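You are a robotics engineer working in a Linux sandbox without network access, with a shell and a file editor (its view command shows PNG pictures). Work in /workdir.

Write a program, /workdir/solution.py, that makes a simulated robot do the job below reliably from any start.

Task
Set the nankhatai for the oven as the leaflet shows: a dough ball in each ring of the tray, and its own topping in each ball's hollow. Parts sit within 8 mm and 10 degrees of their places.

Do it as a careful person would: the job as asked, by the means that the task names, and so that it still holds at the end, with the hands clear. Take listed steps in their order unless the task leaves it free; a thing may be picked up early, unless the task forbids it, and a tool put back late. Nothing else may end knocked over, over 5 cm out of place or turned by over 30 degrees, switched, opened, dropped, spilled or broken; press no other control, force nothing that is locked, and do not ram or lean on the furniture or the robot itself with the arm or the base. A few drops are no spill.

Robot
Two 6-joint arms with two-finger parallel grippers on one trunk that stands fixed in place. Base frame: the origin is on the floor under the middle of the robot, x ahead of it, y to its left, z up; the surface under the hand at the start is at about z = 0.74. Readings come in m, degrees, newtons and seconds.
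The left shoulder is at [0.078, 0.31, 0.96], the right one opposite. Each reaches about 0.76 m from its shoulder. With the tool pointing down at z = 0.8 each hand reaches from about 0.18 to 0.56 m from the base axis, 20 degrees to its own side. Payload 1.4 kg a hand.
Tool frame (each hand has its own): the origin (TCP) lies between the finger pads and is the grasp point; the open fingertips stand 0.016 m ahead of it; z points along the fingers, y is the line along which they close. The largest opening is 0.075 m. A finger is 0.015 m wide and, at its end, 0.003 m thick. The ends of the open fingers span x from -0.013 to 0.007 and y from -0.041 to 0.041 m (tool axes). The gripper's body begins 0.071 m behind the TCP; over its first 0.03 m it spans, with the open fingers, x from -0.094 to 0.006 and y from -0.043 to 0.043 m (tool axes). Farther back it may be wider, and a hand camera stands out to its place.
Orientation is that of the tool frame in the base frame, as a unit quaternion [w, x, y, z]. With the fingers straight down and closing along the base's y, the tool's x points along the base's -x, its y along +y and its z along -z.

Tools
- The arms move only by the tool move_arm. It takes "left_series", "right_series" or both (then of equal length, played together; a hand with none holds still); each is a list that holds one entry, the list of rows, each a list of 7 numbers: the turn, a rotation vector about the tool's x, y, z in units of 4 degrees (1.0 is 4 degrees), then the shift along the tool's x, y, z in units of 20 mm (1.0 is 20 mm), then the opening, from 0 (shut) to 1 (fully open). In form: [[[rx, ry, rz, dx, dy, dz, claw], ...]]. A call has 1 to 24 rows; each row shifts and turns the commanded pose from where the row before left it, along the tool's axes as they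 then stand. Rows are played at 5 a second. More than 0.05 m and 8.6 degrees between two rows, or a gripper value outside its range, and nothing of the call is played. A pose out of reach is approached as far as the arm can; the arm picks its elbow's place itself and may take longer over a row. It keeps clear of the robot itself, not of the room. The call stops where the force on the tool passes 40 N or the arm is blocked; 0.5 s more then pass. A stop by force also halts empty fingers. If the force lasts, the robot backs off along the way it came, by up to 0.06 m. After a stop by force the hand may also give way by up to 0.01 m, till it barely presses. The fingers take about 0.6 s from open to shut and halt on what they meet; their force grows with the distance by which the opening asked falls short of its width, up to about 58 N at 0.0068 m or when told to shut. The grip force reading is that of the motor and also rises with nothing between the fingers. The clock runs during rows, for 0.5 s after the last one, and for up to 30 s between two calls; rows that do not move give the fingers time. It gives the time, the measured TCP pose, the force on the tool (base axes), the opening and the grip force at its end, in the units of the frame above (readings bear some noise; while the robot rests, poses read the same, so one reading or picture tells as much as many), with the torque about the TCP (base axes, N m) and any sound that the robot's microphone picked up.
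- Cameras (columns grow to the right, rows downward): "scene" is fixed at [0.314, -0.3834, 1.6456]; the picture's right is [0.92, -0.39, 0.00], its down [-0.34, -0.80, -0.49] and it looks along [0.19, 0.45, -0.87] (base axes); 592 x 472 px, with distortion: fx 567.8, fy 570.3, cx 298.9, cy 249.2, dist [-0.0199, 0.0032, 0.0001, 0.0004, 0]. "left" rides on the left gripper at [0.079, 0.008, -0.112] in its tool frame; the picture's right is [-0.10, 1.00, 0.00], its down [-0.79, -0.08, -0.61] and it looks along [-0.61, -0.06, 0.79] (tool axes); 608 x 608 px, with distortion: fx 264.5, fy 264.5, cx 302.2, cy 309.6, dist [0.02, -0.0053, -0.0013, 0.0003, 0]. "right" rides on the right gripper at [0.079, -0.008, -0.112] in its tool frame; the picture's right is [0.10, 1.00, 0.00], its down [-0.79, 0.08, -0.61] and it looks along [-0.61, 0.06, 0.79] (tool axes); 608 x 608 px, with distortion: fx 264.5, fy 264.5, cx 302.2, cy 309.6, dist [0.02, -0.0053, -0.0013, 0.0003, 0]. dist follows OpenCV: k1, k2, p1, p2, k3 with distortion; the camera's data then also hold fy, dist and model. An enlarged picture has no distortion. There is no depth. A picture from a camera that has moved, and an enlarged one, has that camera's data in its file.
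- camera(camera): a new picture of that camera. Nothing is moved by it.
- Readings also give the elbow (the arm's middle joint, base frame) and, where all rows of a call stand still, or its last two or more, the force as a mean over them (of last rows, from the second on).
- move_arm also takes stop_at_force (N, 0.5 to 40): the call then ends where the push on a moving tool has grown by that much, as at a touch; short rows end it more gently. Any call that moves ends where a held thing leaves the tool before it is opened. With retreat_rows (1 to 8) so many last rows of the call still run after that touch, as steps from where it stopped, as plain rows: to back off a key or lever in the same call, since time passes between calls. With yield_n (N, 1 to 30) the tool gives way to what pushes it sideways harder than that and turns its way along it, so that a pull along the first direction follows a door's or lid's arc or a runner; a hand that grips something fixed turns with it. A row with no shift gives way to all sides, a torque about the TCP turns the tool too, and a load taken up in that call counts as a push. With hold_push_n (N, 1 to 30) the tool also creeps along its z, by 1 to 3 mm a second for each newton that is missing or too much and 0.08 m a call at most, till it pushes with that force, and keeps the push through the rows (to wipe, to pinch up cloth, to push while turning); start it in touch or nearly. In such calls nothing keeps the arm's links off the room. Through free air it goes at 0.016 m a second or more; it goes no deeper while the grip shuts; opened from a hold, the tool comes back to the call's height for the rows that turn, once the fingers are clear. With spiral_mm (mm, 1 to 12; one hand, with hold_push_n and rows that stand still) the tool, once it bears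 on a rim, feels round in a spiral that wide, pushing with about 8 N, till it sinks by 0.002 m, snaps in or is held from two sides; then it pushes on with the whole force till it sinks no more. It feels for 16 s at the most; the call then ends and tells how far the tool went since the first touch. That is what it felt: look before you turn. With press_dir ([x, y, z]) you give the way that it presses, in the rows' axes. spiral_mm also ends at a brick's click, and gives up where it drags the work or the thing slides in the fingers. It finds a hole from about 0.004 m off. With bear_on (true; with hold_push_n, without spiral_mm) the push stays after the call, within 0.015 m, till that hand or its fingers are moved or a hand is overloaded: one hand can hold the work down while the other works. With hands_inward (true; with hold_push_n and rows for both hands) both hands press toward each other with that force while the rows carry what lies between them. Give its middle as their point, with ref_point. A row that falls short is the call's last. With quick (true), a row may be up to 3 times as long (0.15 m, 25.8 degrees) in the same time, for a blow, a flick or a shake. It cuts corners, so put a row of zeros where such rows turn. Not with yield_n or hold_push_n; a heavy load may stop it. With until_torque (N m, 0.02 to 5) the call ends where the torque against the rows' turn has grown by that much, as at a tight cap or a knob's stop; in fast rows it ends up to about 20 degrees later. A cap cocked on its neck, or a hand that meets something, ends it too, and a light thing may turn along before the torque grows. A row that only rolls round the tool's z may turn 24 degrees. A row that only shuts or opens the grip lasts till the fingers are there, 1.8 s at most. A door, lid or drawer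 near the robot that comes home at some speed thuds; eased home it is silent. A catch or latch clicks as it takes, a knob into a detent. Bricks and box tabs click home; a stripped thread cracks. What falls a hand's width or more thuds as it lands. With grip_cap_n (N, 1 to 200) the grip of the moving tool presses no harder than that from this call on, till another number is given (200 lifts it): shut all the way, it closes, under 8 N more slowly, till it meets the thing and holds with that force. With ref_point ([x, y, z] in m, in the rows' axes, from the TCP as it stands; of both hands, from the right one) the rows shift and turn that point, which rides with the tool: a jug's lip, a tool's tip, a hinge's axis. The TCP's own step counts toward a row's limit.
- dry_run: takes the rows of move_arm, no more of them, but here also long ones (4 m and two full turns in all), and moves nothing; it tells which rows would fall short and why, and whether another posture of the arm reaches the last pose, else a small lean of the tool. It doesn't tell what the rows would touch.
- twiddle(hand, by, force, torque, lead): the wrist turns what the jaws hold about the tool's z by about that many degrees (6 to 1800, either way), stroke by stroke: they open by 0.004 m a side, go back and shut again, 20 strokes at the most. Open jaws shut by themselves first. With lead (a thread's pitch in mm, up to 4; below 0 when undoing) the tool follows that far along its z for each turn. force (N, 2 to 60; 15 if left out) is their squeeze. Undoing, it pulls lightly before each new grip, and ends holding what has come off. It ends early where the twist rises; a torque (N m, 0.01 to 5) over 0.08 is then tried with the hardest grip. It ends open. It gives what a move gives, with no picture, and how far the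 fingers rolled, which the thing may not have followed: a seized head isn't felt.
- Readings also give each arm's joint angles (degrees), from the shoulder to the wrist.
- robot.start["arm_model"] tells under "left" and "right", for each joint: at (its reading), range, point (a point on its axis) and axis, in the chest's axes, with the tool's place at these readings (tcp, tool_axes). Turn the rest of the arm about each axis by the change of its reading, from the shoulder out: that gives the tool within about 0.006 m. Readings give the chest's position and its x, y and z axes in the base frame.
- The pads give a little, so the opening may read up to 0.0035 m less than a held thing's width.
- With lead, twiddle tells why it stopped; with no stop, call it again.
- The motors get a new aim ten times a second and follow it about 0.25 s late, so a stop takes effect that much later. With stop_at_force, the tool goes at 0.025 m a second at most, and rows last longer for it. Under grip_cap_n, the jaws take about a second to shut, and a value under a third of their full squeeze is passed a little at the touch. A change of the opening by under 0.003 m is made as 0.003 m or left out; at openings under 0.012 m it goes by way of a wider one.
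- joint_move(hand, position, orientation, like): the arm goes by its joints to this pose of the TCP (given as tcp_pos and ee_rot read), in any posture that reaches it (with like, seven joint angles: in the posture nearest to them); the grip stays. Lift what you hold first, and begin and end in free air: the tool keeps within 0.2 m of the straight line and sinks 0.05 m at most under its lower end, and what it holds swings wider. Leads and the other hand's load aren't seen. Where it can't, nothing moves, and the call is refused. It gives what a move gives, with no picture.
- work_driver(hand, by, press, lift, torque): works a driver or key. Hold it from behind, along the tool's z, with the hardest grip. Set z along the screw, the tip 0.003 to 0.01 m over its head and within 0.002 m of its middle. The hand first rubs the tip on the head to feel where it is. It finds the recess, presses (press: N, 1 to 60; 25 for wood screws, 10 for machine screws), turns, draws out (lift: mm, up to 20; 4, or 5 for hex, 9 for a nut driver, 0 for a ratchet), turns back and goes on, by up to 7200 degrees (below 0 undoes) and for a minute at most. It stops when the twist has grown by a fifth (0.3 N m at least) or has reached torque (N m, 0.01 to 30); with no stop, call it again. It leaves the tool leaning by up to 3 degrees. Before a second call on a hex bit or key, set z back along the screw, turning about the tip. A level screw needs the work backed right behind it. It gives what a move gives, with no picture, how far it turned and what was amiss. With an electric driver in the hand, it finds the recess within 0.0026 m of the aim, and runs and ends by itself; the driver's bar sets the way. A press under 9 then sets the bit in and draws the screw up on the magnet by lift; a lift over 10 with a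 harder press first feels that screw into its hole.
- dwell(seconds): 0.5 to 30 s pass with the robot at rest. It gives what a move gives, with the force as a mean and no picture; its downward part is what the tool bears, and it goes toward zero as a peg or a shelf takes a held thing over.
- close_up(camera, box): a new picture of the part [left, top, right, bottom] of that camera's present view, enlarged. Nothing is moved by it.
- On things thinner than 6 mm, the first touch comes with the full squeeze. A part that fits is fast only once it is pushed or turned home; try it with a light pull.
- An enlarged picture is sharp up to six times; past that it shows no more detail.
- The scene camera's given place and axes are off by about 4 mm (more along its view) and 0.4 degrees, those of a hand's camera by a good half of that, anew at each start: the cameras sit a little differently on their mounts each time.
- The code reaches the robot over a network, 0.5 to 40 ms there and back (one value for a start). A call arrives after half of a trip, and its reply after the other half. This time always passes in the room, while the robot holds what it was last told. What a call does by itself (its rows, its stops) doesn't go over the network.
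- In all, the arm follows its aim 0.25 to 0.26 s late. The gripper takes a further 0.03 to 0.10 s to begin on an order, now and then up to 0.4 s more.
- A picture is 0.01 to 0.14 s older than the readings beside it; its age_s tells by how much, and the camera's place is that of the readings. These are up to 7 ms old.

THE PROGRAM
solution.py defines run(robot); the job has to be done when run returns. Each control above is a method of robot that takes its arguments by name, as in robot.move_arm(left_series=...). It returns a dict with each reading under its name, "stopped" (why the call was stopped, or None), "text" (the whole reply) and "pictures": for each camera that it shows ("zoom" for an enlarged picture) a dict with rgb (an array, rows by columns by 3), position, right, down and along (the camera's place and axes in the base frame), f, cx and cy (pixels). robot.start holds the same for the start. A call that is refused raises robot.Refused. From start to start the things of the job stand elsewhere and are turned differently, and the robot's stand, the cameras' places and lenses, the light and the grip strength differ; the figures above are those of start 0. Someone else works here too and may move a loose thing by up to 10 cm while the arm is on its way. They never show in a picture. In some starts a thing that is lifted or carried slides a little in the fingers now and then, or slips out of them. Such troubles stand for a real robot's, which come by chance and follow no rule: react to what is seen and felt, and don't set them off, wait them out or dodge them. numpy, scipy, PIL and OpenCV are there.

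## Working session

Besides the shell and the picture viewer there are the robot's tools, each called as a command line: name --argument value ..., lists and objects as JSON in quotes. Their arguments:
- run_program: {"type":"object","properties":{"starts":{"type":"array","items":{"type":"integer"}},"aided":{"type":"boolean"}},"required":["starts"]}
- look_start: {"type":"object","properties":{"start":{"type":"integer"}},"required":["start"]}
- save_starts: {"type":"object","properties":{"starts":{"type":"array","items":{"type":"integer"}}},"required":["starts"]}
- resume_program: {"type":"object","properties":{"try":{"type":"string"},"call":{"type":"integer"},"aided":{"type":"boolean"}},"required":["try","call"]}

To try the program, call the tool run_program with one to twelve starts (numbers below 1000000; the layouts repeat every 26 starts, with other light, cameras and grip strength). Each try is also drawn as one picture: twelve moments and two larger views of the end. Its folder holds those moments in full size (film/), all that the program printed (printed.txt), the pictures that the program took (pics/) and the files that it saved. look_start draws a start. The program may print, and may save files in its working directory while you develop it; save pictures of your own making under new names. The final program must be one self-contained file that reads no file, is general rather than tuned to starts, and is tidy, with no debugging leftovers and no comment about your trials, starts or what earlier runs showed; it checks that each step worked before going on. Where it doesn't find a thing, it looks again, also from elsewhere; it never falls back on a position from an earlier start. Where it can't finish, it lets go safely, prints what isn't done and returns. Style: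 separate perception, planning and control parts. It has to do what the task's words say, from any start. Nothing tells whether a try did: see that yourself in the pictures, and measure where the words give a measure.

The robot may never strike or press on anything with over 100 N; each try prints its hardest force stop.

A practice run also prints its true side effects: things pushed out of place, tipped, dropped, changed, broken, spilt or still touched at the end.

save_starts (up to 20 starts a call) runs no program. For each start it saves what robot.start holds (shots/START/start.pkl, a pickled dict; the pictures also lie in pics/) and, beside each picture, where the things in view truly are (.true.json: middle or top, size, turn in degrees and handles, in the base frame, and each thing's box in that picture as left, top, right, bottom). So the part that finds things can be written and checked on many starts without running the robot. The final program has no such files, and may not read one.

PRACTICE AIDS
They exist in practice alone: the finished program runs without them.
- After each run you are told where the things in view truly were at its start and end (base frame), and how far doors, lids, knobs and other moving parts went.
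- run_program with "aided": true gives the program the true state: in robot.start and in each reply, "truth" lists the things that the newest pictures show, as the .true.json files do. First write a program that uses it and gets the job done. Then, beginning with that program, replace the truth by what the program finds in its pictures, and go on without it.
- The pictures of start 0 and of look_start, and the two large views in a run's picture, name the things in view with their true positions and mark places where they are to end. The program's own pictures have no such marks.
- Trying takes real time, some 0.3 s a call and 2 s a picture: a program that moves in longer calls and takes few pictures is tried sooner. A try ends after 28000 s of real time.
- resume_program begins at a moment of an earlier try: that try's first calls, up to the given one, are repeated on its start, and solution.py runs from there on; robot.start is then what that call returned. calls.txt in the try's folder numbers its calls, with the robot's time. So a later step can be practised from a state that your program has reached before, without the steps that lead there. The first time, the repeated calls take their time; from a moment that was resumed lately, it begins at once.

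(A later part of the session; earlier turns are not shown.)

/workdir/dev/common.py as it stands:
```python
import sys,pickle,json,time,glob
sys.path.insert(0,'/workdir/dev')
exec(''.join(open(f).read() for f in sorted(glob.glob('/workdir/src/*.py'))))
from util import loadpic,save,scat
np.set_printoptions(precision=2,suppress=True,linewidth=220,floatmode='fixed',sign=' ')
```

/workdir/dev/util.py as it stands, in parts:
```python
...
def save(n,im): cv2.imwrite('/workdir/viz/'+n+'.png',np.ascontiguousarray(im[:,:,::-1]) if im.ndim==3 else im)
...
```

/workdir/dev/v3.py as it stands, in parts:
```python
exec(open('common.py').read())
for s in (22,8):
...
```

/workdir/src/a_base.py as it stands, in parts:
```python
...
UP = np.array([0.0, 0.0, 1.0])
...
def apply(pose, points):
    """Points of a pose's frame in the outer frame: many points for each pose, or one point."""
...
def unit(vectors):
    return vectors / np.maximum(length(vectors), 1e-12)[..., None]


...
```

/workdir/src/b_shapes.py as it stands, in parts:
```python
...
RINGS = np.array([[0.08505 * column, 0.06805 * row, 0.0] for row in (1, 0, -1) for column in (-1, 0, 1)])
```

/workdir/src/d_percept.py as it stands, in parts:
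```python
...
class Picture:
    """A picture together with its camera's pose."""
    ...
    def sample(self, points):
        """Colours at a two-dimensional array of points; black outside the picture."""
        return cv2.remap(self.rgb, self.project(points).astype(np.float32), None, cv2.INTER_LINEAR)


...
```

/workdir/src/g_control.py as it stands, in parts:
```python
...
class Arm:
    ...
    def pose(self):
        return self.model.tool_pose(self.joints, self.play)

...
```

run_program --starts '[2,7,11,17,19,21,23,24]' --aided true

```text
start 2: the program ran to its end; ended at 292 s after 186 calls; force stops 0; side effects: none; picture: runs/013_start2/film.png
truly, at the start (base frame, m): lined oven tray middle [0.549, 0.034, 0.746], turned -84.0 degrees; cardamom dough ball middle [0.533, 0.343, 0.756], turned -92.0 degrees; whole almond middle [0.576, -0.149, 0.749], turned -132.0 degrees; cardamom dough ball middle [0.636, 0.237, 0.756], turned -33.0 degrees; whole almond middle [0.459, -0.345, 0.752], turned -107.0 degrees; cardamom dough ball middle [0.463, 0.42, 0.756], turned -92.0 degrees; whole almond middle [0.609, -0.215, 0.752], turned -18.0 degrees; rose dough ball middle [0.464, 0.254, 0.756], turned 167.0 degrees; candied cherry middle [0.399, -0.248, 0.747], turned 70.0 degrees; rose dough ball middle [0.537, 0.417, 0.756], turned -92.0 degrees; candied cherry middle [0.571, -0.203, 0.755], turned -46.0 degrees; rose dough ball middle [0.625, 0.327, 0.756], turned 38.0 degrees; candied cherry middle [0.392, -0.19, 0.749], turned -101.0 degrees; cocoa dough ball middle [0.611, 0.414, 0.756], turned -92.0 degrees; pistachio kernel middle [0.489, -0.167, 0.753], turned -23.0 degrees; cocoa dough ball middle [0.438, 0.354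, 0.756], turned 89.0 degrees
truly, at the end (base frame, m): lined oven tray middle [0.549, 0.034, 0.746], turned -84.0 degrees; cardamom dough ball middle [0.533, 0.343, 0.756], turned -92.0 degrees; whole almond middle [0.576, -0.149, 0.749], turned -132.0 degrees; cardamom dough ball middle [0.636, 0.237, 0.756], turned -33.0 degrees; whole almond middle [0.459, -0.345, 0.752], turned -107.0 degrees; cardamom dough ball middle [0.463, 0.42, 0.756], turned -92.0 degrees; whole almond middle [0.609, -0.215, 0.752], turned -18.0 degrees; rose dough ball middle [0.464, 0.254, 0.756], turned 167.0 degrees; candied cherry middle [0.399, -0.248, 0.747], turned 70.0 degrees; rose dough ball middle [0.537, 0.417, 0.756], turned -92.0 degrees; candied cherry middle [0.571, -0.203, 0.755], turned -46.0 degrees; rose dough ball middle [0.625, 0.327, 0.756], turned 38.0 degrees; candied cherry middle [0.392, -0.19, 0.749], turned -101.0 degrees; cocoa dough ball middle [0.611, 0.414, 0.756], turned -92.0 degrees; pistachio kernel middle [0.489, -0.167, 0.753], turned -23.0 degrees; cocoa dough ball middle [0.438, 0.354, 0.756], turned 89.0 degrees
tray 9.0 [9.24613284 7.14821701]
left [8.6 3.6 5.9 0.6 0.7 1.  0.3 0.2 1.1 0.4]
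no apex 0.06
 mount [  75.82    6.76 -108.81] model [  75.52    7.13 -109.27] [5.02 4.18]
right [7.9 5.1 6.8 0.4 0.4 0.9 1.3 0.2 0.3 1. ]
 mount [  82.4    -7.34 -118.09] model [  82.11   -7.32 -118.3 ] [0.25 1.28 2.08]

start 7: the program ran to its end; ended at 276 s after 182 calls; force stops 0; side effects: none; picture: runs/013_start7/film.png
truly, at the start (base frame, m): lined oven tray middle [0.55, 0.078, 0.746], turned -178.0 degrees; cardamom dough ball middle [0.481, 0.433, 0.756], turned 158.0 degrees; whole almond middle [0.569, -0.255, 0.752], turned 116.0 degrees; cardamom dough ball middle [0.586, 0.288, 0.756], turned -54.0 degrees; whole almond middle [0.619, -0.249, 0.752], turned -131.0 degrees; cardamom dough ball middle [0.653, 0.284, 0.756], turned -95.0 degrees; whole almond middle [0.593, -0.116, 0.752], turned 56.0 degrees; rose dough ball middle [0.427, 0.308, 0.755], turned 176.0 degrees; candied cherry middle [0.5, -0.151, 0.755], turned 118.0 degrees; rose dough ball middle [0.553, 0.443, 0.756], turned -93.0 degrees; candied cherry middle [0.507, -0.302, 0.755], turned 165.0 degrees; rose dough ball middle [0.596, 0.356, 0.756], turned -114.0 degrees; candied cherry middle [0.652, -0.19, 0.747], turned -63.0 degrees; cocoa dough ball middle [0.627, 0.439, 0.756], turned -93.0 degrees; pistachio kernel middle [0.405, -0.294, 0.746], turned 61.0 degrees; cocoa dough ball middle [0.506, 0.332, 0.756], turned -5.0 degrees
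truly, at the end (base frame, m): lined oven tray middle [0.55, 0.078, 0.746], turned -178.0 degrees; cardamom dough ball middle [0.481, 0.433, 0.756], turned 158.0 degrees; whole almond middle [0.569, -0.255, 0.752], turned 116.0 degrees; cardamom dough ball middle [0.586, 0.288, 0.756], turned -54.0 degrees; whole almond middle [0.619, -0.249, 0.752], turned -131.0 degrees; cardamom dough ball middle [0.653, 0.284, 0.756], turned -95.0 degrees; whole almond middle [0.593, -0.116, 0.752], turned 56.0 degrees; rose dough ball middle [0.427, 0.308, 0.755], turned 176.0 degrees; candied cherry middle [0.5, -0.151, 0.755], turned 118.0 degrees; rose dough ball middle [0.553, 0.443, 0.756], turned -93.0 degrees; candied cherry middle [0.507, -0.302, 0.755], turned 165.0 degrees; rose dough ball middle [0.596, 0.356, 0.756], turned -114.0 degrees; candied cherry middle [0.652, -0.19, 0.747], turned -63.0 degrees; cocoa dough ball middle [0.627, 0.439, 0.756], turned -93.0 degrees; pistachio kernel middle [0.405, -0.294, 0.746], turned 61.0 degrees; cocoa dough ball middle [0.506, 0.332, 0.756], turned -5.0 degrees
tray 9.0 [-0.67293214 -1.93758654]
left [2.1 2.4 1.7 1.9 1.2 0.3 0.5 0.6 0.7 1. ]
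 mount [  80.18    9.35 -112.63] model [  79.65    9.63 -112.97] [3.17 3.35 3.13]
right [12.1  2.4  3.4  1.   3.   0.9  1.2  0.5  1.   0.4]
 mount [  81.     -5.78 -113.5 ] model [  81.17   -5.57 -114.27] [1.99 2.02 2.72]

start 11: the program ran to its end; ended at 281 s after 182 calls; force stops 0; side effects: none; picture: runs/013_start11/film.png
truly, at the start (base frame, m): lined oven tray middle [0.516, 0.183, 0.746], turned -91.0 degrees; cardamom dough ball middle [0.531, 0.461, 0.756], turned -90.0 degrees; whole almond middle [0.45, -0.024, 0.752], turned 110.0 degrees; cardamom dough ball middle [0.608, 0.422, 0.756], turned 18.0 degrees; whole almond middle [0.562, -0.148, 0.752], turned -84.0 degrees; cardamom dough ball middle [0.437, 0.525, 0.756], turned -114.0 degrees; whole almond middle [0.517, -0.116, 0.752], turned 27.0 degrees; rose dough ball middle [0.457, 0.386, 0.756], turned -90.0 degrees; candied cherry middle [0.493, 0.006, 0.747], turned -127.0 degrees; rose dough ball middle [0.53, 0.535, 0.756], turned -90.0 degrees; candied cherry middle [0.574, 0.019, 0.747], turned 46.0 degrees; rose dough ball middle [0.622, 0.492, 0.756], turned -86.0 degrees; candied cherry middle [0.398, -0.098, 0.747], turned 16.0 degrees; cocoa dough ball middle [0.633, 0.556, 0.756], turned -97.0 degrees; pistachio kernel middle [0.606, -0.17, 0.753], turned 130.0 degrees; cocoa dough ball middle [0.457, 0.46, 0.756], turned -90.0 degrees
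truly, at the end (base frame, m): lined oven tray middle [0.516, 0.183, 0.746], turned -91.0 degrees; cardamom dough ball middle [0.531, 0.461, 0.756], turned -90.0 degrees; whole almond middle [0.45, -0.024, 0.752], turned 110.0 degrees; cardamom dough ball middle [0.608, 0.422, 0.756], turned 18.0 degrees; whole almond middle [0.562, -0.148, 0.752], turned -84.0 degrees; cardamom dough ball middle [0.437, 0.525, 0.756], turned -114.0 degrees; whole almond middle [0.517, -0.116, 0.752], turned 27.0 degrees; rose dough ball middle [0.457, 0.386, 0.756], turned -90.0 degrees; candied cherry middle [0.493, 0.006, 0.747], turned -127.0 degrees; rose dough ball middle [0.53, 0.535, 0.756], turned -90.0 degrees; candied cherry middle [0.574, 0.019, 0.747], turned 46.0 degrees; rose dough ball middle [0.622, 0.492, 0.756], turned -86.0 degrees; candied cherry middle [0.398, -0.098, 0.747], turned 16.0 degrees; cocoa dough ball middle [0.633, 0.556, 0.756], turned -97.0 degrees; pistachio kernel middle [0.606, -0.17, 0.753], turned 130.0 degrees; cocoa dough ball middle [0.457, 0.46, 0.756], turned -90.0 degrees
tray 9.0 [-0.03209542  1.41922181]
left [2.9 4.9 1.7 1.  1.5 0.8 0.3 0.3 0.4 1.1]
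 mount [  82.85    7.37 -114.12] model [  81.81    7.8  -113.67] [2.42 2.85 3.1 ]
right [6.5 7.6 3.4 1.4 1.1 0.4 1.2 0.4 0.5 0.5]
 mount [  83.78   -7.75 -115.33] model [  83.31   -7.24 -115.79] [0.9  1.7  2.33]

start 17: the program ran to its end; ended at 283 s after 184 calls; force stops 0; side effects: none; picture: runs/013_start17/film.png
truly, at the start (base frame, m): lined oven tray middle [0.54, 0.125, 0.746], turned -90.0 degrees; cardamom dough ball middle [0.535, 0.42, 0.756], turned -90.0 degrees; whole almond middle [0.514, -0.175, 0.752], turned 87.0 degrees; cardamom dough ball middle [0.64, 0.344, 0.756], turned -78.0 degrees; whole almond middle [0.495, -0.233, 0.752], turned 162.0 degrees; cardamom dough ball middle [0.461, 0.494, 0.756], turned -90.0 degrees; whole almond middle [0.541, -0.066, 0.752], turned -33.0 degrees; rose dough ball middle [0.461, 0.346, 0.756], turned -90.0 degrees; candied cherry middle [0.487, -0.031, 0.747], turned 170.0 degrees; rose dough ball middle [0.535, 0.494, 0.756], turned -90.0 degrees; candied cherry middle [0.451, -0.209, 0.755], turned 170.0 degrees; rose dough ball middle [0.609, 0.42, 0.756], turned -90.0 degrees; candied cherry middle [0.553, -0.159, 0.755], turned 7.0 degrees; cocoa dough ball middle [0.631, 0.482, 0.756], turned 99.0 degrees; pistachio kernel middle [0.602, -0.062, 0.753], turned 75.0 degrees; cocoa dough ball middle [0.449, 0.411, 0.756], turned -73.0 degrees
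truly, at the end (base frame, m): lined oven tray middle [0.54, 0.125, 0.746], turned -90.0 degrees; cardamom dough ball middle [0.535, 0.42, 0.756], turned -90.0 degrees; whole almond middle [0.514, -0.175, 0.752], turned 87.0 degrees; cardamom dough ball middle [0.64, 0.344, 0.756], turned -78.0 degrees; whole almond middle [0.495, -0.233, 0.752], turned 162.0 degrees; cardamom dough ball middle [0.461, 0.494, 0.756], turned -90.0 degrees; whole almond middle [0.541, -0.066, 0.752], turned -33.0 degrees; rose dough ball middle [0.461, 0.346, 0.756], turned -90.0 degrees; candied cherry middle [0.487, -0.031, 0.747], turned 170.0 degrees; rose dough ball middle [0.535, 0.494, 0.756], turned -90.0 degrees; candied cherry middle [0.451, -0.209, 0.755], turned 170.0 degrees; rose dough ball middle [0.609, 0.42, 0.756], turned -90.0 degrees; candied cherry middle [0.553, -0.159, 0.755], turned 7.0 degrees; cocoa dough ball middle [0.631, 0.482, 0.756], turned 99.0 degrees; pistachio kernel middle [0.602, -0.062, 0.753], turned 75.0 degrees; cocoa dough ball middle [0.449, 0.411, 0.756], turned -73.0 degrees
tray 9.0 [-13.1893729    5.51465338]
left [3.2 4.1 1.4 4.  0.5 0.4 0.6 0.2 0.5 0.7]
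no apex 0.06
 mount [  81.72    7.39 -115.31] model [  81.03    7.78 -114.75] [2.68 3.1 ]
right [2.  5.1 3.4 1.7 0.9 0.5 0.9 0.7 0.5 0.6]
 mount [  79.32   -5.99 -112.44] model [  80.99   -6.13 -115.69] [2.14 1.97 2.38]

start 19: the program ran to its end; ended at 297 s after 192 calls; force stops 0; side effects: none; picture: runs/013_start19/film.png
truly, at the start (base frame, m): lined oven tray middle [0.54, 0.075, 0.746], turned -90.0 degrees; cardamom dough ball middle [0.487, 0.379, 0.756], turned 160.0 degrees; whole almond middle [0.44, -0.323, 0.744], turned 2.0 degrees; cardamom dough ball middle [0.594, 0.275, 0.756], turned -77.0 degrees; whole almond middle [0.625, -0.277, 0.749], turned -149.0 degrees; cardamom dough ball middle [0.467, 0.478, 0.756], turned 71.0 degrees; whole almond middle [0.463, -0.124, 0.752], turned 1.0 degrees; rose dough ball middle [0.423, 0.283, 0.756], turned -118.0 degrees; candied cherry middle [0.47, -0.217, 0.755], turned -21.0 degrees; rose dough ball middle [0.535, 0.444, 0.756], turned -90.0 degrees; candied cherry middle [0.511, -0.259, 0.755], turned -170.0 degrees; rose dough ball middle [0.582, 0.346, 0.756], turned 52.0 degrees; candied cherry middle [0.612, -0.187, 0.755], turned -2.0 degrees; cocoa dough ball middle [0.648, 0.432, 0.756], turned -104.0 degrees; cocoa dough ball middle [0.416, 0.369, 0.755], turned -175.0 degrees; pistachio kernel middle [0.609, -0.097, 0.748], turned -54.0 degrees
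truly, at the end (base frame, m): lined oven tray middle [0.54, 0.075, 0.746], turned -90.0 degrees; cardamom dough ball middle [0.487, 0.379, 0.756], turned 160.0 degrees; whole almond middle [0.44, -0.323, 0.744], turned 2.0 degrees; cardamom dough ball middle [0.594, 0.275, 0.756], turned -77.0 degrees; whole almond middle [0.625, -0.277, 0.749], turned -149.0 degrees; cardamom dough ball middle [0.467, 0.478, 0.756], turned 71.0 degrees; whole almond middle [0.463, -0.124, 0.752], turned 1.0 degrees; rose dough ball middle [0.423, 0.283, 0.756], turned -118.0 degrees; candied cherry middle [0.47, -0.217, 0.755], turned -21.0 degrees; rose dough ball middle [0.535, 0.444, 0.756], turned -90.0 degrees; candied cherry middle [0.511, -0.259, 0.755], turned -170.0 degrees; rose dough ball middle [0.582, 0.346, 0.756], turned 52.0 degrees; candied cherry middle [0.612, -0.187, 0.755], turned -2.0 degrees; cocoa dough ball middle [0.648, 0.432, 0.756], turned -104.0 degrees; pistachio kernel middle [0.503, -0.096, 0.745], turned 177.0 degrees; cocoa dough ball middle [0.416, 0.369, 0.755], turned -175.0 degrees
tray 9.0 [4.23102921 7.16003467]
left [4.2 2.7 1.6 2.  0.9 0.7 1.1 0.7 0.5 1.1]
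no apex 0.06
 mount [  79.83    6.76 -110.59] model [  79.33    6.77 -110.39] [3.87 3.55]
right [2.8 1.6 1.8 1.5 1.2 0.1 1.2 0.4 0.5 0.5]
 mount [  80.09   -7.49 -113.64] model [  79.74   -7.28 -113.55] [2.27 2.63 2.93]

start 21: the program ran to its end; ended at 290 s after 190 calls; force stops 0; side effects: none; picture: runs/013_start21/film.png
truly, at the start (base frame, m): lined oven tray middle [0.538, 0.056, 0.746], turned -176.0 degrees; cardamom dough ball middle [0.517, 0.373, 0.756], turned 164.0 degrees; cardamom dough ball middle [0.609, 0.296, 0.756], turned -90.0 degrees; whole almond middle [0.582, -0.097, 0.744], turned -29.0 degrees; cardamom dough ball middle [0.447, 0.439, 0.756], turned -176.0 degrees; whole almond middle [0.598, -0.262, 0.752], turned -148.0 degrees; rose dough ball middle [0.422, 0.245, 0.753], turned 115.0 degrees; rose dough ball middle [0.535, 0.444, 0.756], turned -90.0 degrees; candied cherry middle [0.505, -0.082, 0.747], turned 27.0 degrees; rose dough ball middle [0.645, 0.372, 0.756], turned 126.0 degrees; cocoa dough ball middle [0.609, 0.444, 0.756], turned -90.0 degrees; pistachio kernel middle [0.537, -0.136, 0.753], turned -90.0 degrees; cocoa dough ball middle [0.415, 0.342, 0.755], turned 41.0 degrees; pistachio kernel middle [0.421, -0.169, 0.746], turned 74.0 degrees; cocoa dough ball middle [0.535, 0.296, 0.756], turned -90.0 degrees; pistachio kernel middle [0.61, -0.22, 0.753], turned -170.0 degrees
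truly, at the end (base frame, m): lined oven tray middle [0.538, 0.056, 0.746], turned -176.0 degrees; cardamom dough ball middle [0.517, 0.373, 0.756], turned 164.0 degrees; whole almond middle [0.489, -0.287, 0.752], turned 134.0 degrees; cardamom dough ball middle [0.609, 0.296, 0.756], turned -90.0 degrees; whole almond middle [0.582, -0.097, 0.744], turned -29.0 degrees; cardamom dough ball middle [0.447, 0.439, 0.756], turned -176.0 degrees; whole almond middle [0.598, -0.262, 0.752], turned -148.0 degrees; rose dough ball middle [0.422, 0.245, 0.753], turned 115.0 degrees; candied cherry middle [0.549, -0.223, 0.755], turned -168.0 degrees; rose dough ball middle [0.535, 0.444, 0.756], turned -90.0 degrees; candied cherry middle [0.505, -0.082, 0.747], turned 27.0 degrees; rose dough ball middle [0.645, 0.372, 0.756], turned 126.0 degrees; candied cherry middle [0.52, -0.174, 0.755], turned -132.0 degrees; cocoa dough ball middle [0.609, 0.444, 0.756], turned -90.0 degrees; pistachio kernel middle [0.537, -0.136, 0.753], turned -90.0 degrees; cocoa dough ball middle [0.415, 0.342, 0.755], turned 41.0 degrees
tray 8.691821 [ 2.11101003 -1.04341041]
left [3.8 1.5 1.1 1.3 0.5 0.5 0.6 0.2 0.3 0.8]
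 mount [  82.54    8.71 -114.45] model [  82.1     8.87 -114.05] [2.2 2.5 2.9]
right [10.5  1.1  3.7  0.6  1.8  0.5  0.5  0.8  1.3  0.4]
 mount [  81.51   -7.5  -115.51] model [  81.38   -7.3  -114.63] [1.33 1.9  2.6 ]

start 23: the program ran to its end; ended at 286 s after 186 calls; force stops 0; side effects: none; picture: runs/013_start23/film.png
truly, at the start (base frame, m): lined oven tray middle [0.553, 0.228, 0.746], turned -92.0 degrees; cardamom dough ball middle [0.519, 0.54, 0.756], turned -82.0 degrees; whole almond middle [0.62, -0.002, 0.744], turned 110.0 degrees; cardamom dough ball middle [0.615, 0.461, 0.756], turned -88.0 degrees; whole almond middle [0.491, -0.067, 0.752], turned -52.0 degrees; cardamom dough ball middle [0.414, 0.626, 0.754], turned 99.0 degrees; whole almond middle [0.422, 0.049, 0.744], turned 23.0 degrees; rose dough ball middle [0.448, 0.424, 0.756], turned -74.0 degrees; candied cherry middle [0.49, -0.142, 0.755], turned 104.0 degrees; rose dough ball middle [0.544, 0.619, 0.756], turned 92.0 degrees; candied cherry middle [0.539, -0.041, 0.755], turned 159.0 degrees; rose dough ball middle [0.6, 0.526, 0.756], turned 5.0 degrees; candied cherry middle [0.513, 0.055, 0.747], turned -93.0 degrees; cocoa dough ball middle [0.478, 0.608, 0.756], turned 73.0 degrees; pistachio kernel middle [0.421, -0.04, 0.749], turned 16.0 degrees; cocoa dough ball middle [0.42, 0.485, 0.755], turned -164.0 degrees
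truly, at the end (base frame, m): lined oven tray middle [0.553, 0.228, 0.746], turned -92.0 degrees; cardamom dough ball middle [0.519, 0.54, 0.756], turned -82.0 degrees; whole almond middle [0.62, -0.002, 0.744], turned 110.0 degrees; cardamom dough ball middle [0.615, 0.461, 0.756], turned -88.0 degrees; whole almond middle [0.491, -0.067, 0.752], turned -52.0 degrees; cardamom dough ball middle [0.414, 0.626, 0.754], turned 99.0 degrees; whole almond middle [0.422, 0.049, 0.744], turned 23.0 degrees; rose dough ball middle [0.448, 0.424, 0.756], turned -74.0 degrees; candied cherry middle [0.49, -0.142, 0.755], turned 104.0 degrees; rose dough ball middle [0.544, 0.619, 0.756], turned 92.0 degrees; candied cherry middle [0.539, -0.041, 0.755], turned 159.0 degrees; rose dough ball middle [0.6, 0.526, 0.756], turned 5.0 degrees; candied cherry middle [0.513, 0.055, 0.747], turned -93.0 degrees; cocoa dough ball middle [0.478, 0.608, 0.756], turned 73.0 degrees; pistachio kernel middle [0.421, -0.04, 0.749], turned 16.0 degrees; cocoa dough ball middle [0.42, 0.485, 0.755], turned -164.0 degrees
tray 9.0 [0.1629944  2.19512757]
left [4.4 4.6 2.5 0.6 1.6 0.3 0.4 0.8 0.3 0.6]
no apex 0.06
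 mount [  79.78    6.02 -112.44] model [  79.28    6.27 -111.91] [3.48 3.4 ]
right [7.3 8.9 2.8 1.7 0.7 0.6 0.2 0.9 0.3 0.3]
 mount [  83.29   -7.5  -117.24] model [  82.85   -7.4  -117.52] [0.32 1.22 2.23]
no look whole almond [ 0.62  -0.002  0.744]

start 24: the program ran to its end; ended at 308 s after 196 calls; force stops 0; side effects: none; picture: runs/013_start24/film.png
truly, at the start (base frame, m): lined oven tray middle [0.514, 0.167, 0.746], turned -92.0 degrees; cardamom dough ball middle [0.536, 0.472, 0.756], turned -94.0 degrees; whole almond middle [0.628, -0.153, 0.746], turned 110.0 degrees; cardamom dough ball middle [0.652, 0.403, 0.755], turned -177.0 degrees; whole almond middle [0.565, -0.153, 0.752], turned 180.0 degrees; cardamom dough ball middle [0.42, 0.544, 0.754], turned 114.0 degrees; whole almond middle [0.529, -0.06, 0.752], turned 2.0 degrees; rose dough ball middle [0.456, 0.404, 0.756], turned -94.0 degrees; candied cherry middle [0.404, -0.175, 0.747], turned 12.0 degrees; rose dough ball middle [0.541, 0.546, 0.756], turned -94.0 degrees; candied cherry middle [0.436, -0.11, 0.755], turned 2.0 degrees; rose dough ball middle [0.61, 0.466, 0.756], turned -94.0 degrees; candied cherry middle [0.399, -0.035, 0.747], turned -18.0 degrees; cocoa dough ball middle [0.65, 0.539, 0.756], turned 110.0 degrees; pistachio kernel middle [0.561, -0.015, 0.753], turned -112.0 degrees; cocoa dough ball middle [0.462, 0.478, 0.756], turned -94.0 degrees
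truly, at the end (base frame, m): lined oven tray middle [0.514, 0.167, 0.746], turned -92.0 degrees; cardamom dough ball middle [0.536, 0.472, 0.756], turned -94.0 degrees; whole almond middle [0.628, -0.153, 0.746], turned 110.0 degrees; cardamom dough ball middle [0.652, 0.403, 0.755], turned -177.0 degrees; whole almond middle [0.565, -0.153, 0.752], turned 180.0 degrees; cardamom dough ball middle [0.42, 0.544, 0.754], turned 114.0 degrees; whole almond middle [0.529, -0.06, 0.752], turned 2.0 degrees; rose dough ball middle [0.456, 0.404, 0.756], turned -94.0 degrees; candied cherry middle [0.404, -0.175, 0.747], turned 12.0 degrees; rose dough ball middle [0.541, 0.546, 0.756], turned -94.0 degrees; candied cherry middle [0.436, -0.11, 0.755], turned 2.0 degrees; rose dough ball middle [0.61, 0.466, 0.756], turned -94.0 degrees; candied cherry middle [0.399, -0.035, 0.747], turned -18.0 degrees; cocoa dough ball middle [0.65, 0.539, 0.756], turned 110.0 degrees; pistachio kernel middle [0.561, -0.015, 0.753], turned -112.0 degrees; cocoa dough ball middle [0.462, 0.478, 0.756], turned -94.0 degrees
tray 9.0 [-4.2749598   6.65581566]
left [2.3 2.8 2.9 0.9 1.8 0.3 0.4 0.6 0.4 0.7]
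no apex 0.06
 mount [  81.58    7.26 -115.6 ] model [  80.78    7.46 -115.23] [2.45 2.9 ]
right [13.6  5.3  1.9  0.7  1.1  1.3  0.5  0.7  0.2  0.4]
 mount [  84.15   -8.87 -113.51] model [  83.52   -8.54 -113.43] [1.48 1.98 2.65]
```

```bash
cd /workdir/dev && cat > data.py <<'E'
def unpack(p):
    d=dict(p)
    if 'png' in d: d['rgb']=cv2.imdecode(d['png'],1)
    return d
def kind_of(n):
    for k in ('cardamom','rose','cocoa','almond','cherry','pistachio'):
        if k in n: return k
def load_items(pattern='../runs/013_start*/log.pkl'):
    out=[]
    for f in sorted(glob.glob(pattern)):
        s=int(f.split('start')[1].split('/')[0]);L=pickle.load(open(f,'rb'));G={}
        for v in L['views']:
            if v['t'] is not None: G.setdefault(v['id'],[]).append(v)
        for vs in G.values(): out.append(dict(s=s,t=vs[0]['t'],kind=kind_of(vs[0]['t']['name']),views=vs))
    return out
def pic_of(v): return Picture(unpack(v['pic']),v['pose'])
def chip(p,c,r,n=200):
    a=unit(c-p.pose[:3,3]);u=unit(np.cross(a,UP+[1e-3,0,0]));w=np.cross(a,u);s=np.linspace(-r,r,n)
    return p.sample(c+s[None,:,None]*u+s[:,None,None]*w),np.degrees(np.arcsin(-a[2]))
E
cat > v4.py <<'E'
exec(open('common.py').read());exec(open('data.py').read())
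I=load_items()
from collections import Counter
print(Counter((i['kind'],i['t']['tilt']) for i in I))
for kind in ('cherry','pistachio','almond'):
    rows=[];seen=Counter()
    for i in sorted(I,key=lambda i:-i['t']['tilt']):
        if i['kind']!=kind or len(i['views'])<4: continue
        seen[i['t']['tilt']]+=1
        if seen[i['t']['tilt']]>3: continue
        r=[]
        for v in i['views']:
            im,el=chip(pic_of(v),np.array(i['t']['centre']),0.014 if kind!='cherry' else 0.012,230);im=np.clip(im*1.5,0,255).astype(np.uint8)
            cv2.putText(im,f"s{i['s']} t{i['t']['tilt']} y{i['t']['yaw']:.0f} el{el:.0f}",(2,12),0,0.45,(255,255,255));r.append(im)
        rows.append(np.hstack(r))
    rows=rows[:10]
    if len(rows)%2: rows.append(rows[0]*0)
    save('m'+kind,np.vstack([np.hstack(rows[k:k+2]) for k in range(0,len(rows),2)]))
E
python v4.py
```

```text
Counter({('almond', 0): 18, ('cherry', 0): 16, ('cardamom', 0): 8, ('cocoa', 0): 8, ('rose', 0): 6, ('pistachio', 0): 5, ('cherry', 161): 4, ('cherry', 180): 3, ('almond', 180): 2, ('cardamom', 23): 2, ('cocoa', 27): 1, ('almond', 56): 1, ('pistachio', 98): 1, ('almond', 45): 1, ('cherry', 90): 1, ('rose', 18): 1, ('cocoa', 26): 1, ('cocoa', 25): 1, ('pistachio', 52): 1, ('cardamom', 24): 1, ('almond', 72): 1, ('rose', 27): 1, ('pistachio', 76): 1})
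```

View /workdir/viz/mcherry.png

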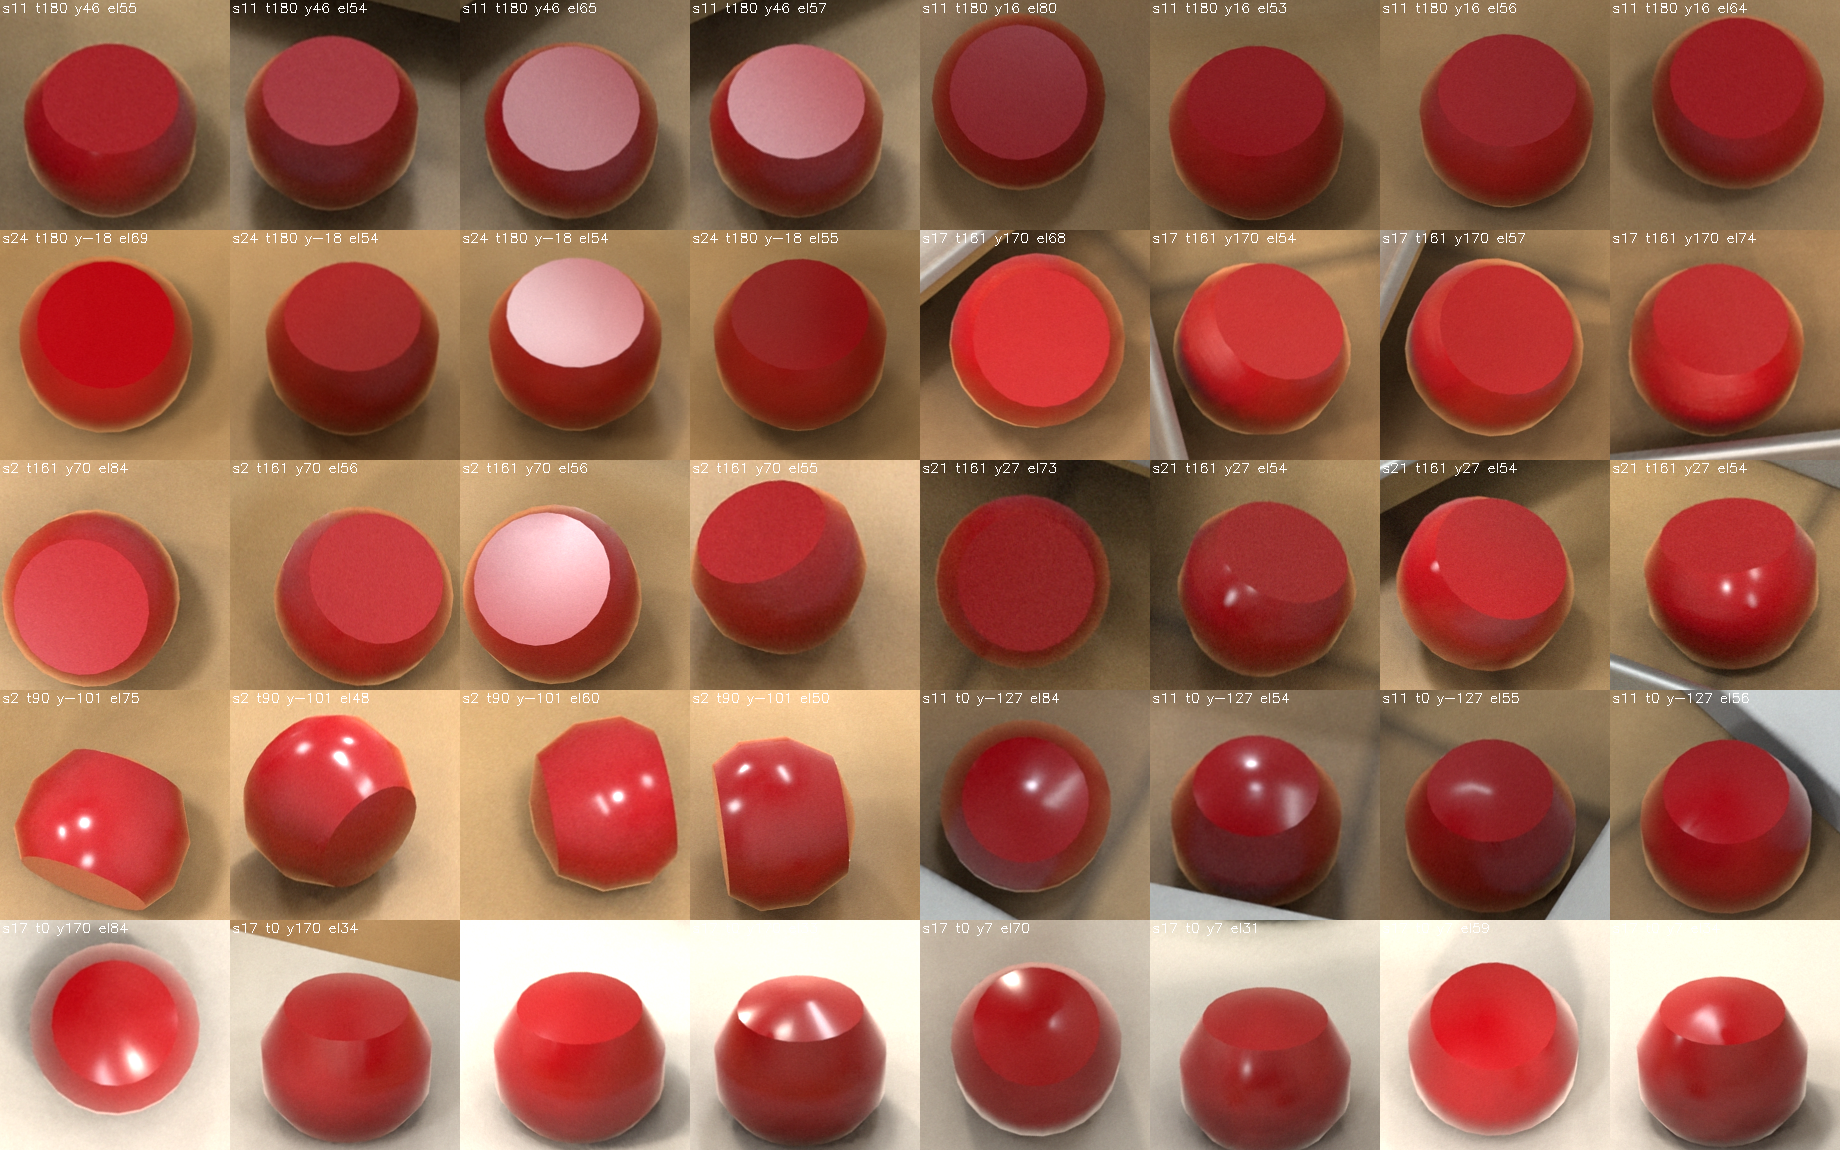

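View /workdir/viz/mpistachio.png

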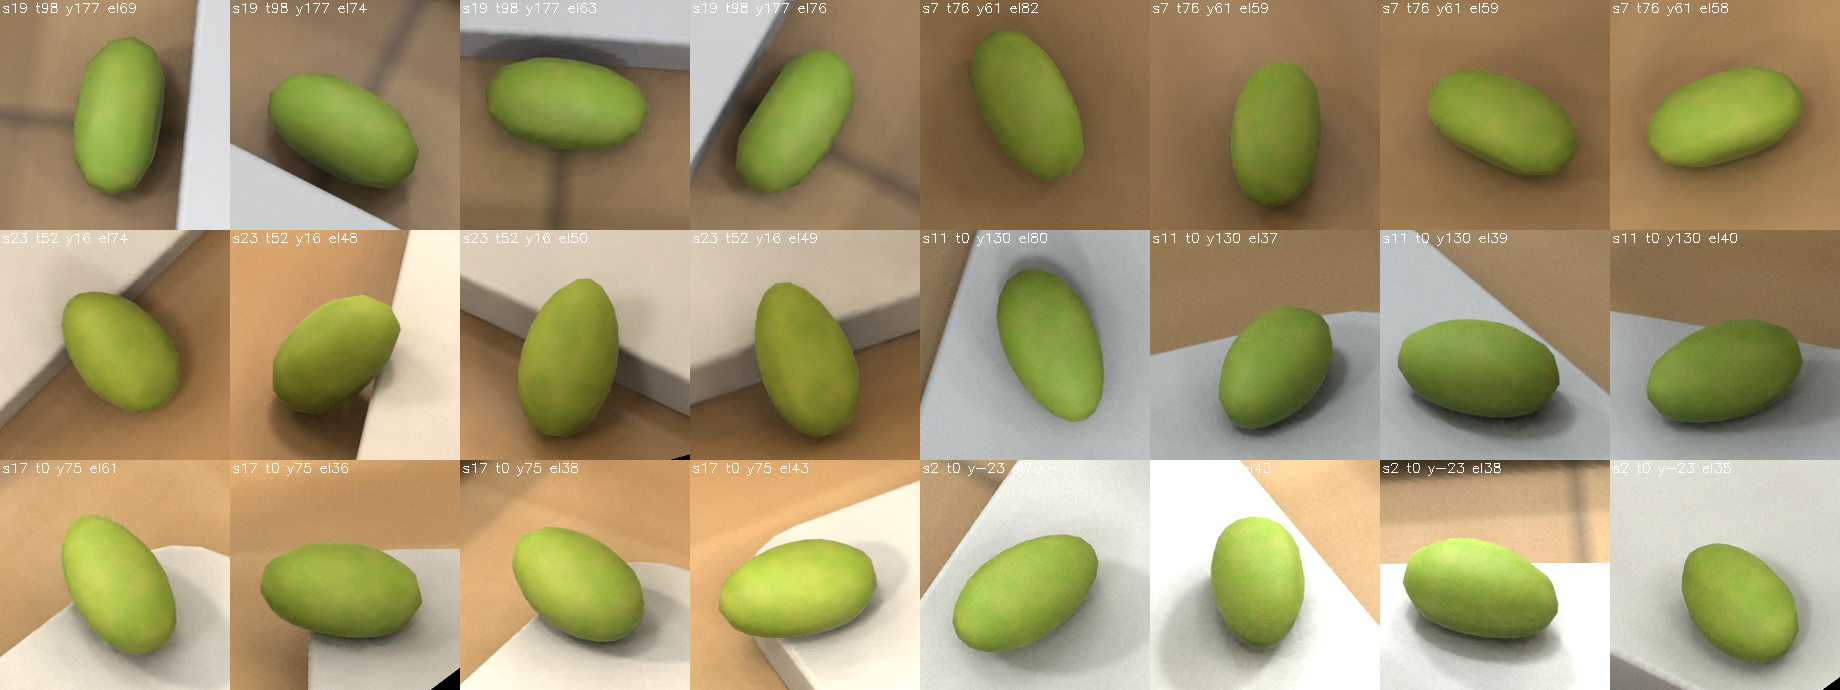

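View /workdir/viz/malmond.png

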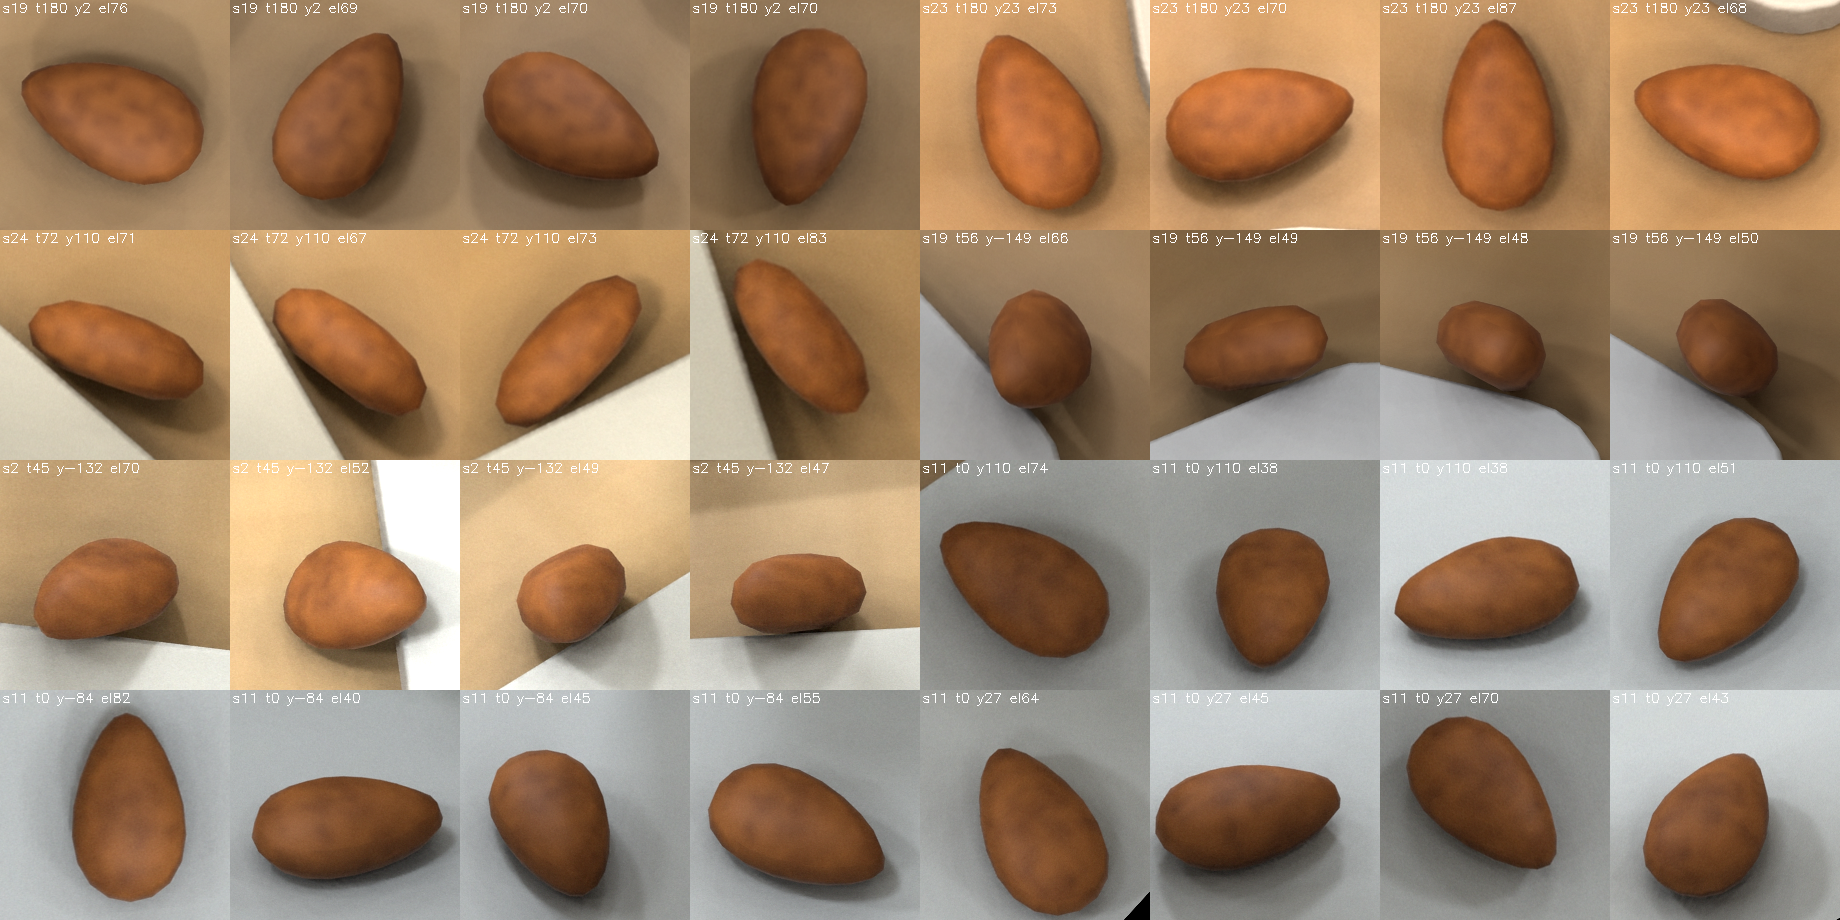

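```bash
cd /workdir/dev && cat > col1.py <<'E'
exec(open('common.py').read());exec(open('data.py').read())
def chroma(c):
    l=np.log(c+4);return np.stack([l[...,0]-l[...,1],l[...,1]-l[...,2]],-1)
R=dict(cardamom=0.013,rose=0.013,cocoa=0.013,almond=0.004,cherry=0.006,pistachio=0.004)
COL=dict(cardamom=(200,200,0),rose=(255,120,200),cocoa=(90,40,0),almond=(255,120,0),cherry=(255,0,0),pistachio=(0,180,0),liner=(0,200,255),wood=(120,120,120),border=(150,0,255))
ims=[]
for f in sorted(glob.glob('../runs/013_start*/log.pkl')):
    s=int(f.split('start')[1].split('/')[0]);L=pickle.load(open(f,'rb'))
    im=np.full((440,460,3),255,np.uint8)
    def dot(c,k,r=1):
        for u,v in chroma(c).reshape(-1,2): cv2.circle(im,(int(60+u*200),int(330-v*200)),r,COL[k],-1)
    for g in np.arange(-0.5,2.1,0.5):
        cv2.line(im,(int(60+g*200),0),(int(60+g*200),440),(220,220,220));cv2.line(im,(0,int(330-g*200)),(460,int(330-g*200)),(220,220,220))
    for v in L['views']:
        if v['t'] is None: continue
        k=kind_of(v['t']['name']);c,_=chip(pic_of(v),np.array(v['t']['centre']),R[k]*0.7,5);dot(c,k)
    for o in L['over']:
        p=pic_of(o)
        pts=apply(L['tray'],RINGS)[None];c=p.sample(pts)[0];dot(c[c.sum(1)>150],'liner',2)
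        pts=apply(L['tray'],np.array([[0.129,y,0] for y in (-0.05,0,0.05)]+[[-0.129,y,0] for y in (-0.05,0,0.05)]))[None];c=p.sample(pts)[0];dot(c[c.sum(1)>120],'border',2)
        pts=np.array([[[x,y,0.74] for x in (0.3,0.33,0.36) for y in np.arange(-0.3,0.5,0.04)]]);c=p.sample(pts)[0];dot(c[c.sum(1)>120],'wood')
    cv2.putText(im,str(s),(400,20),0,0.7,(0,0,0));ims.append(im)
save('a',np.vstack([np.hstack(ims[:4]),np.hstack(ims[4:])]))
ims=[]
for f in sorted(glob.glob('../runs/013_start*/log.pkl')):
    L=pickle.load(open(f,'rb'))
    ims+= [cv2.resize(unpack(L['over'][k]['pic'])['rgb'],(456,456),interpolation=cv2.INTER_AREA) for k in (0,3)]
save('b',np.vstack([np.hstack(ims[k:k+4]) for k in range(0,16,4)]))
E
python col1.py
```

```text
(no output)
```

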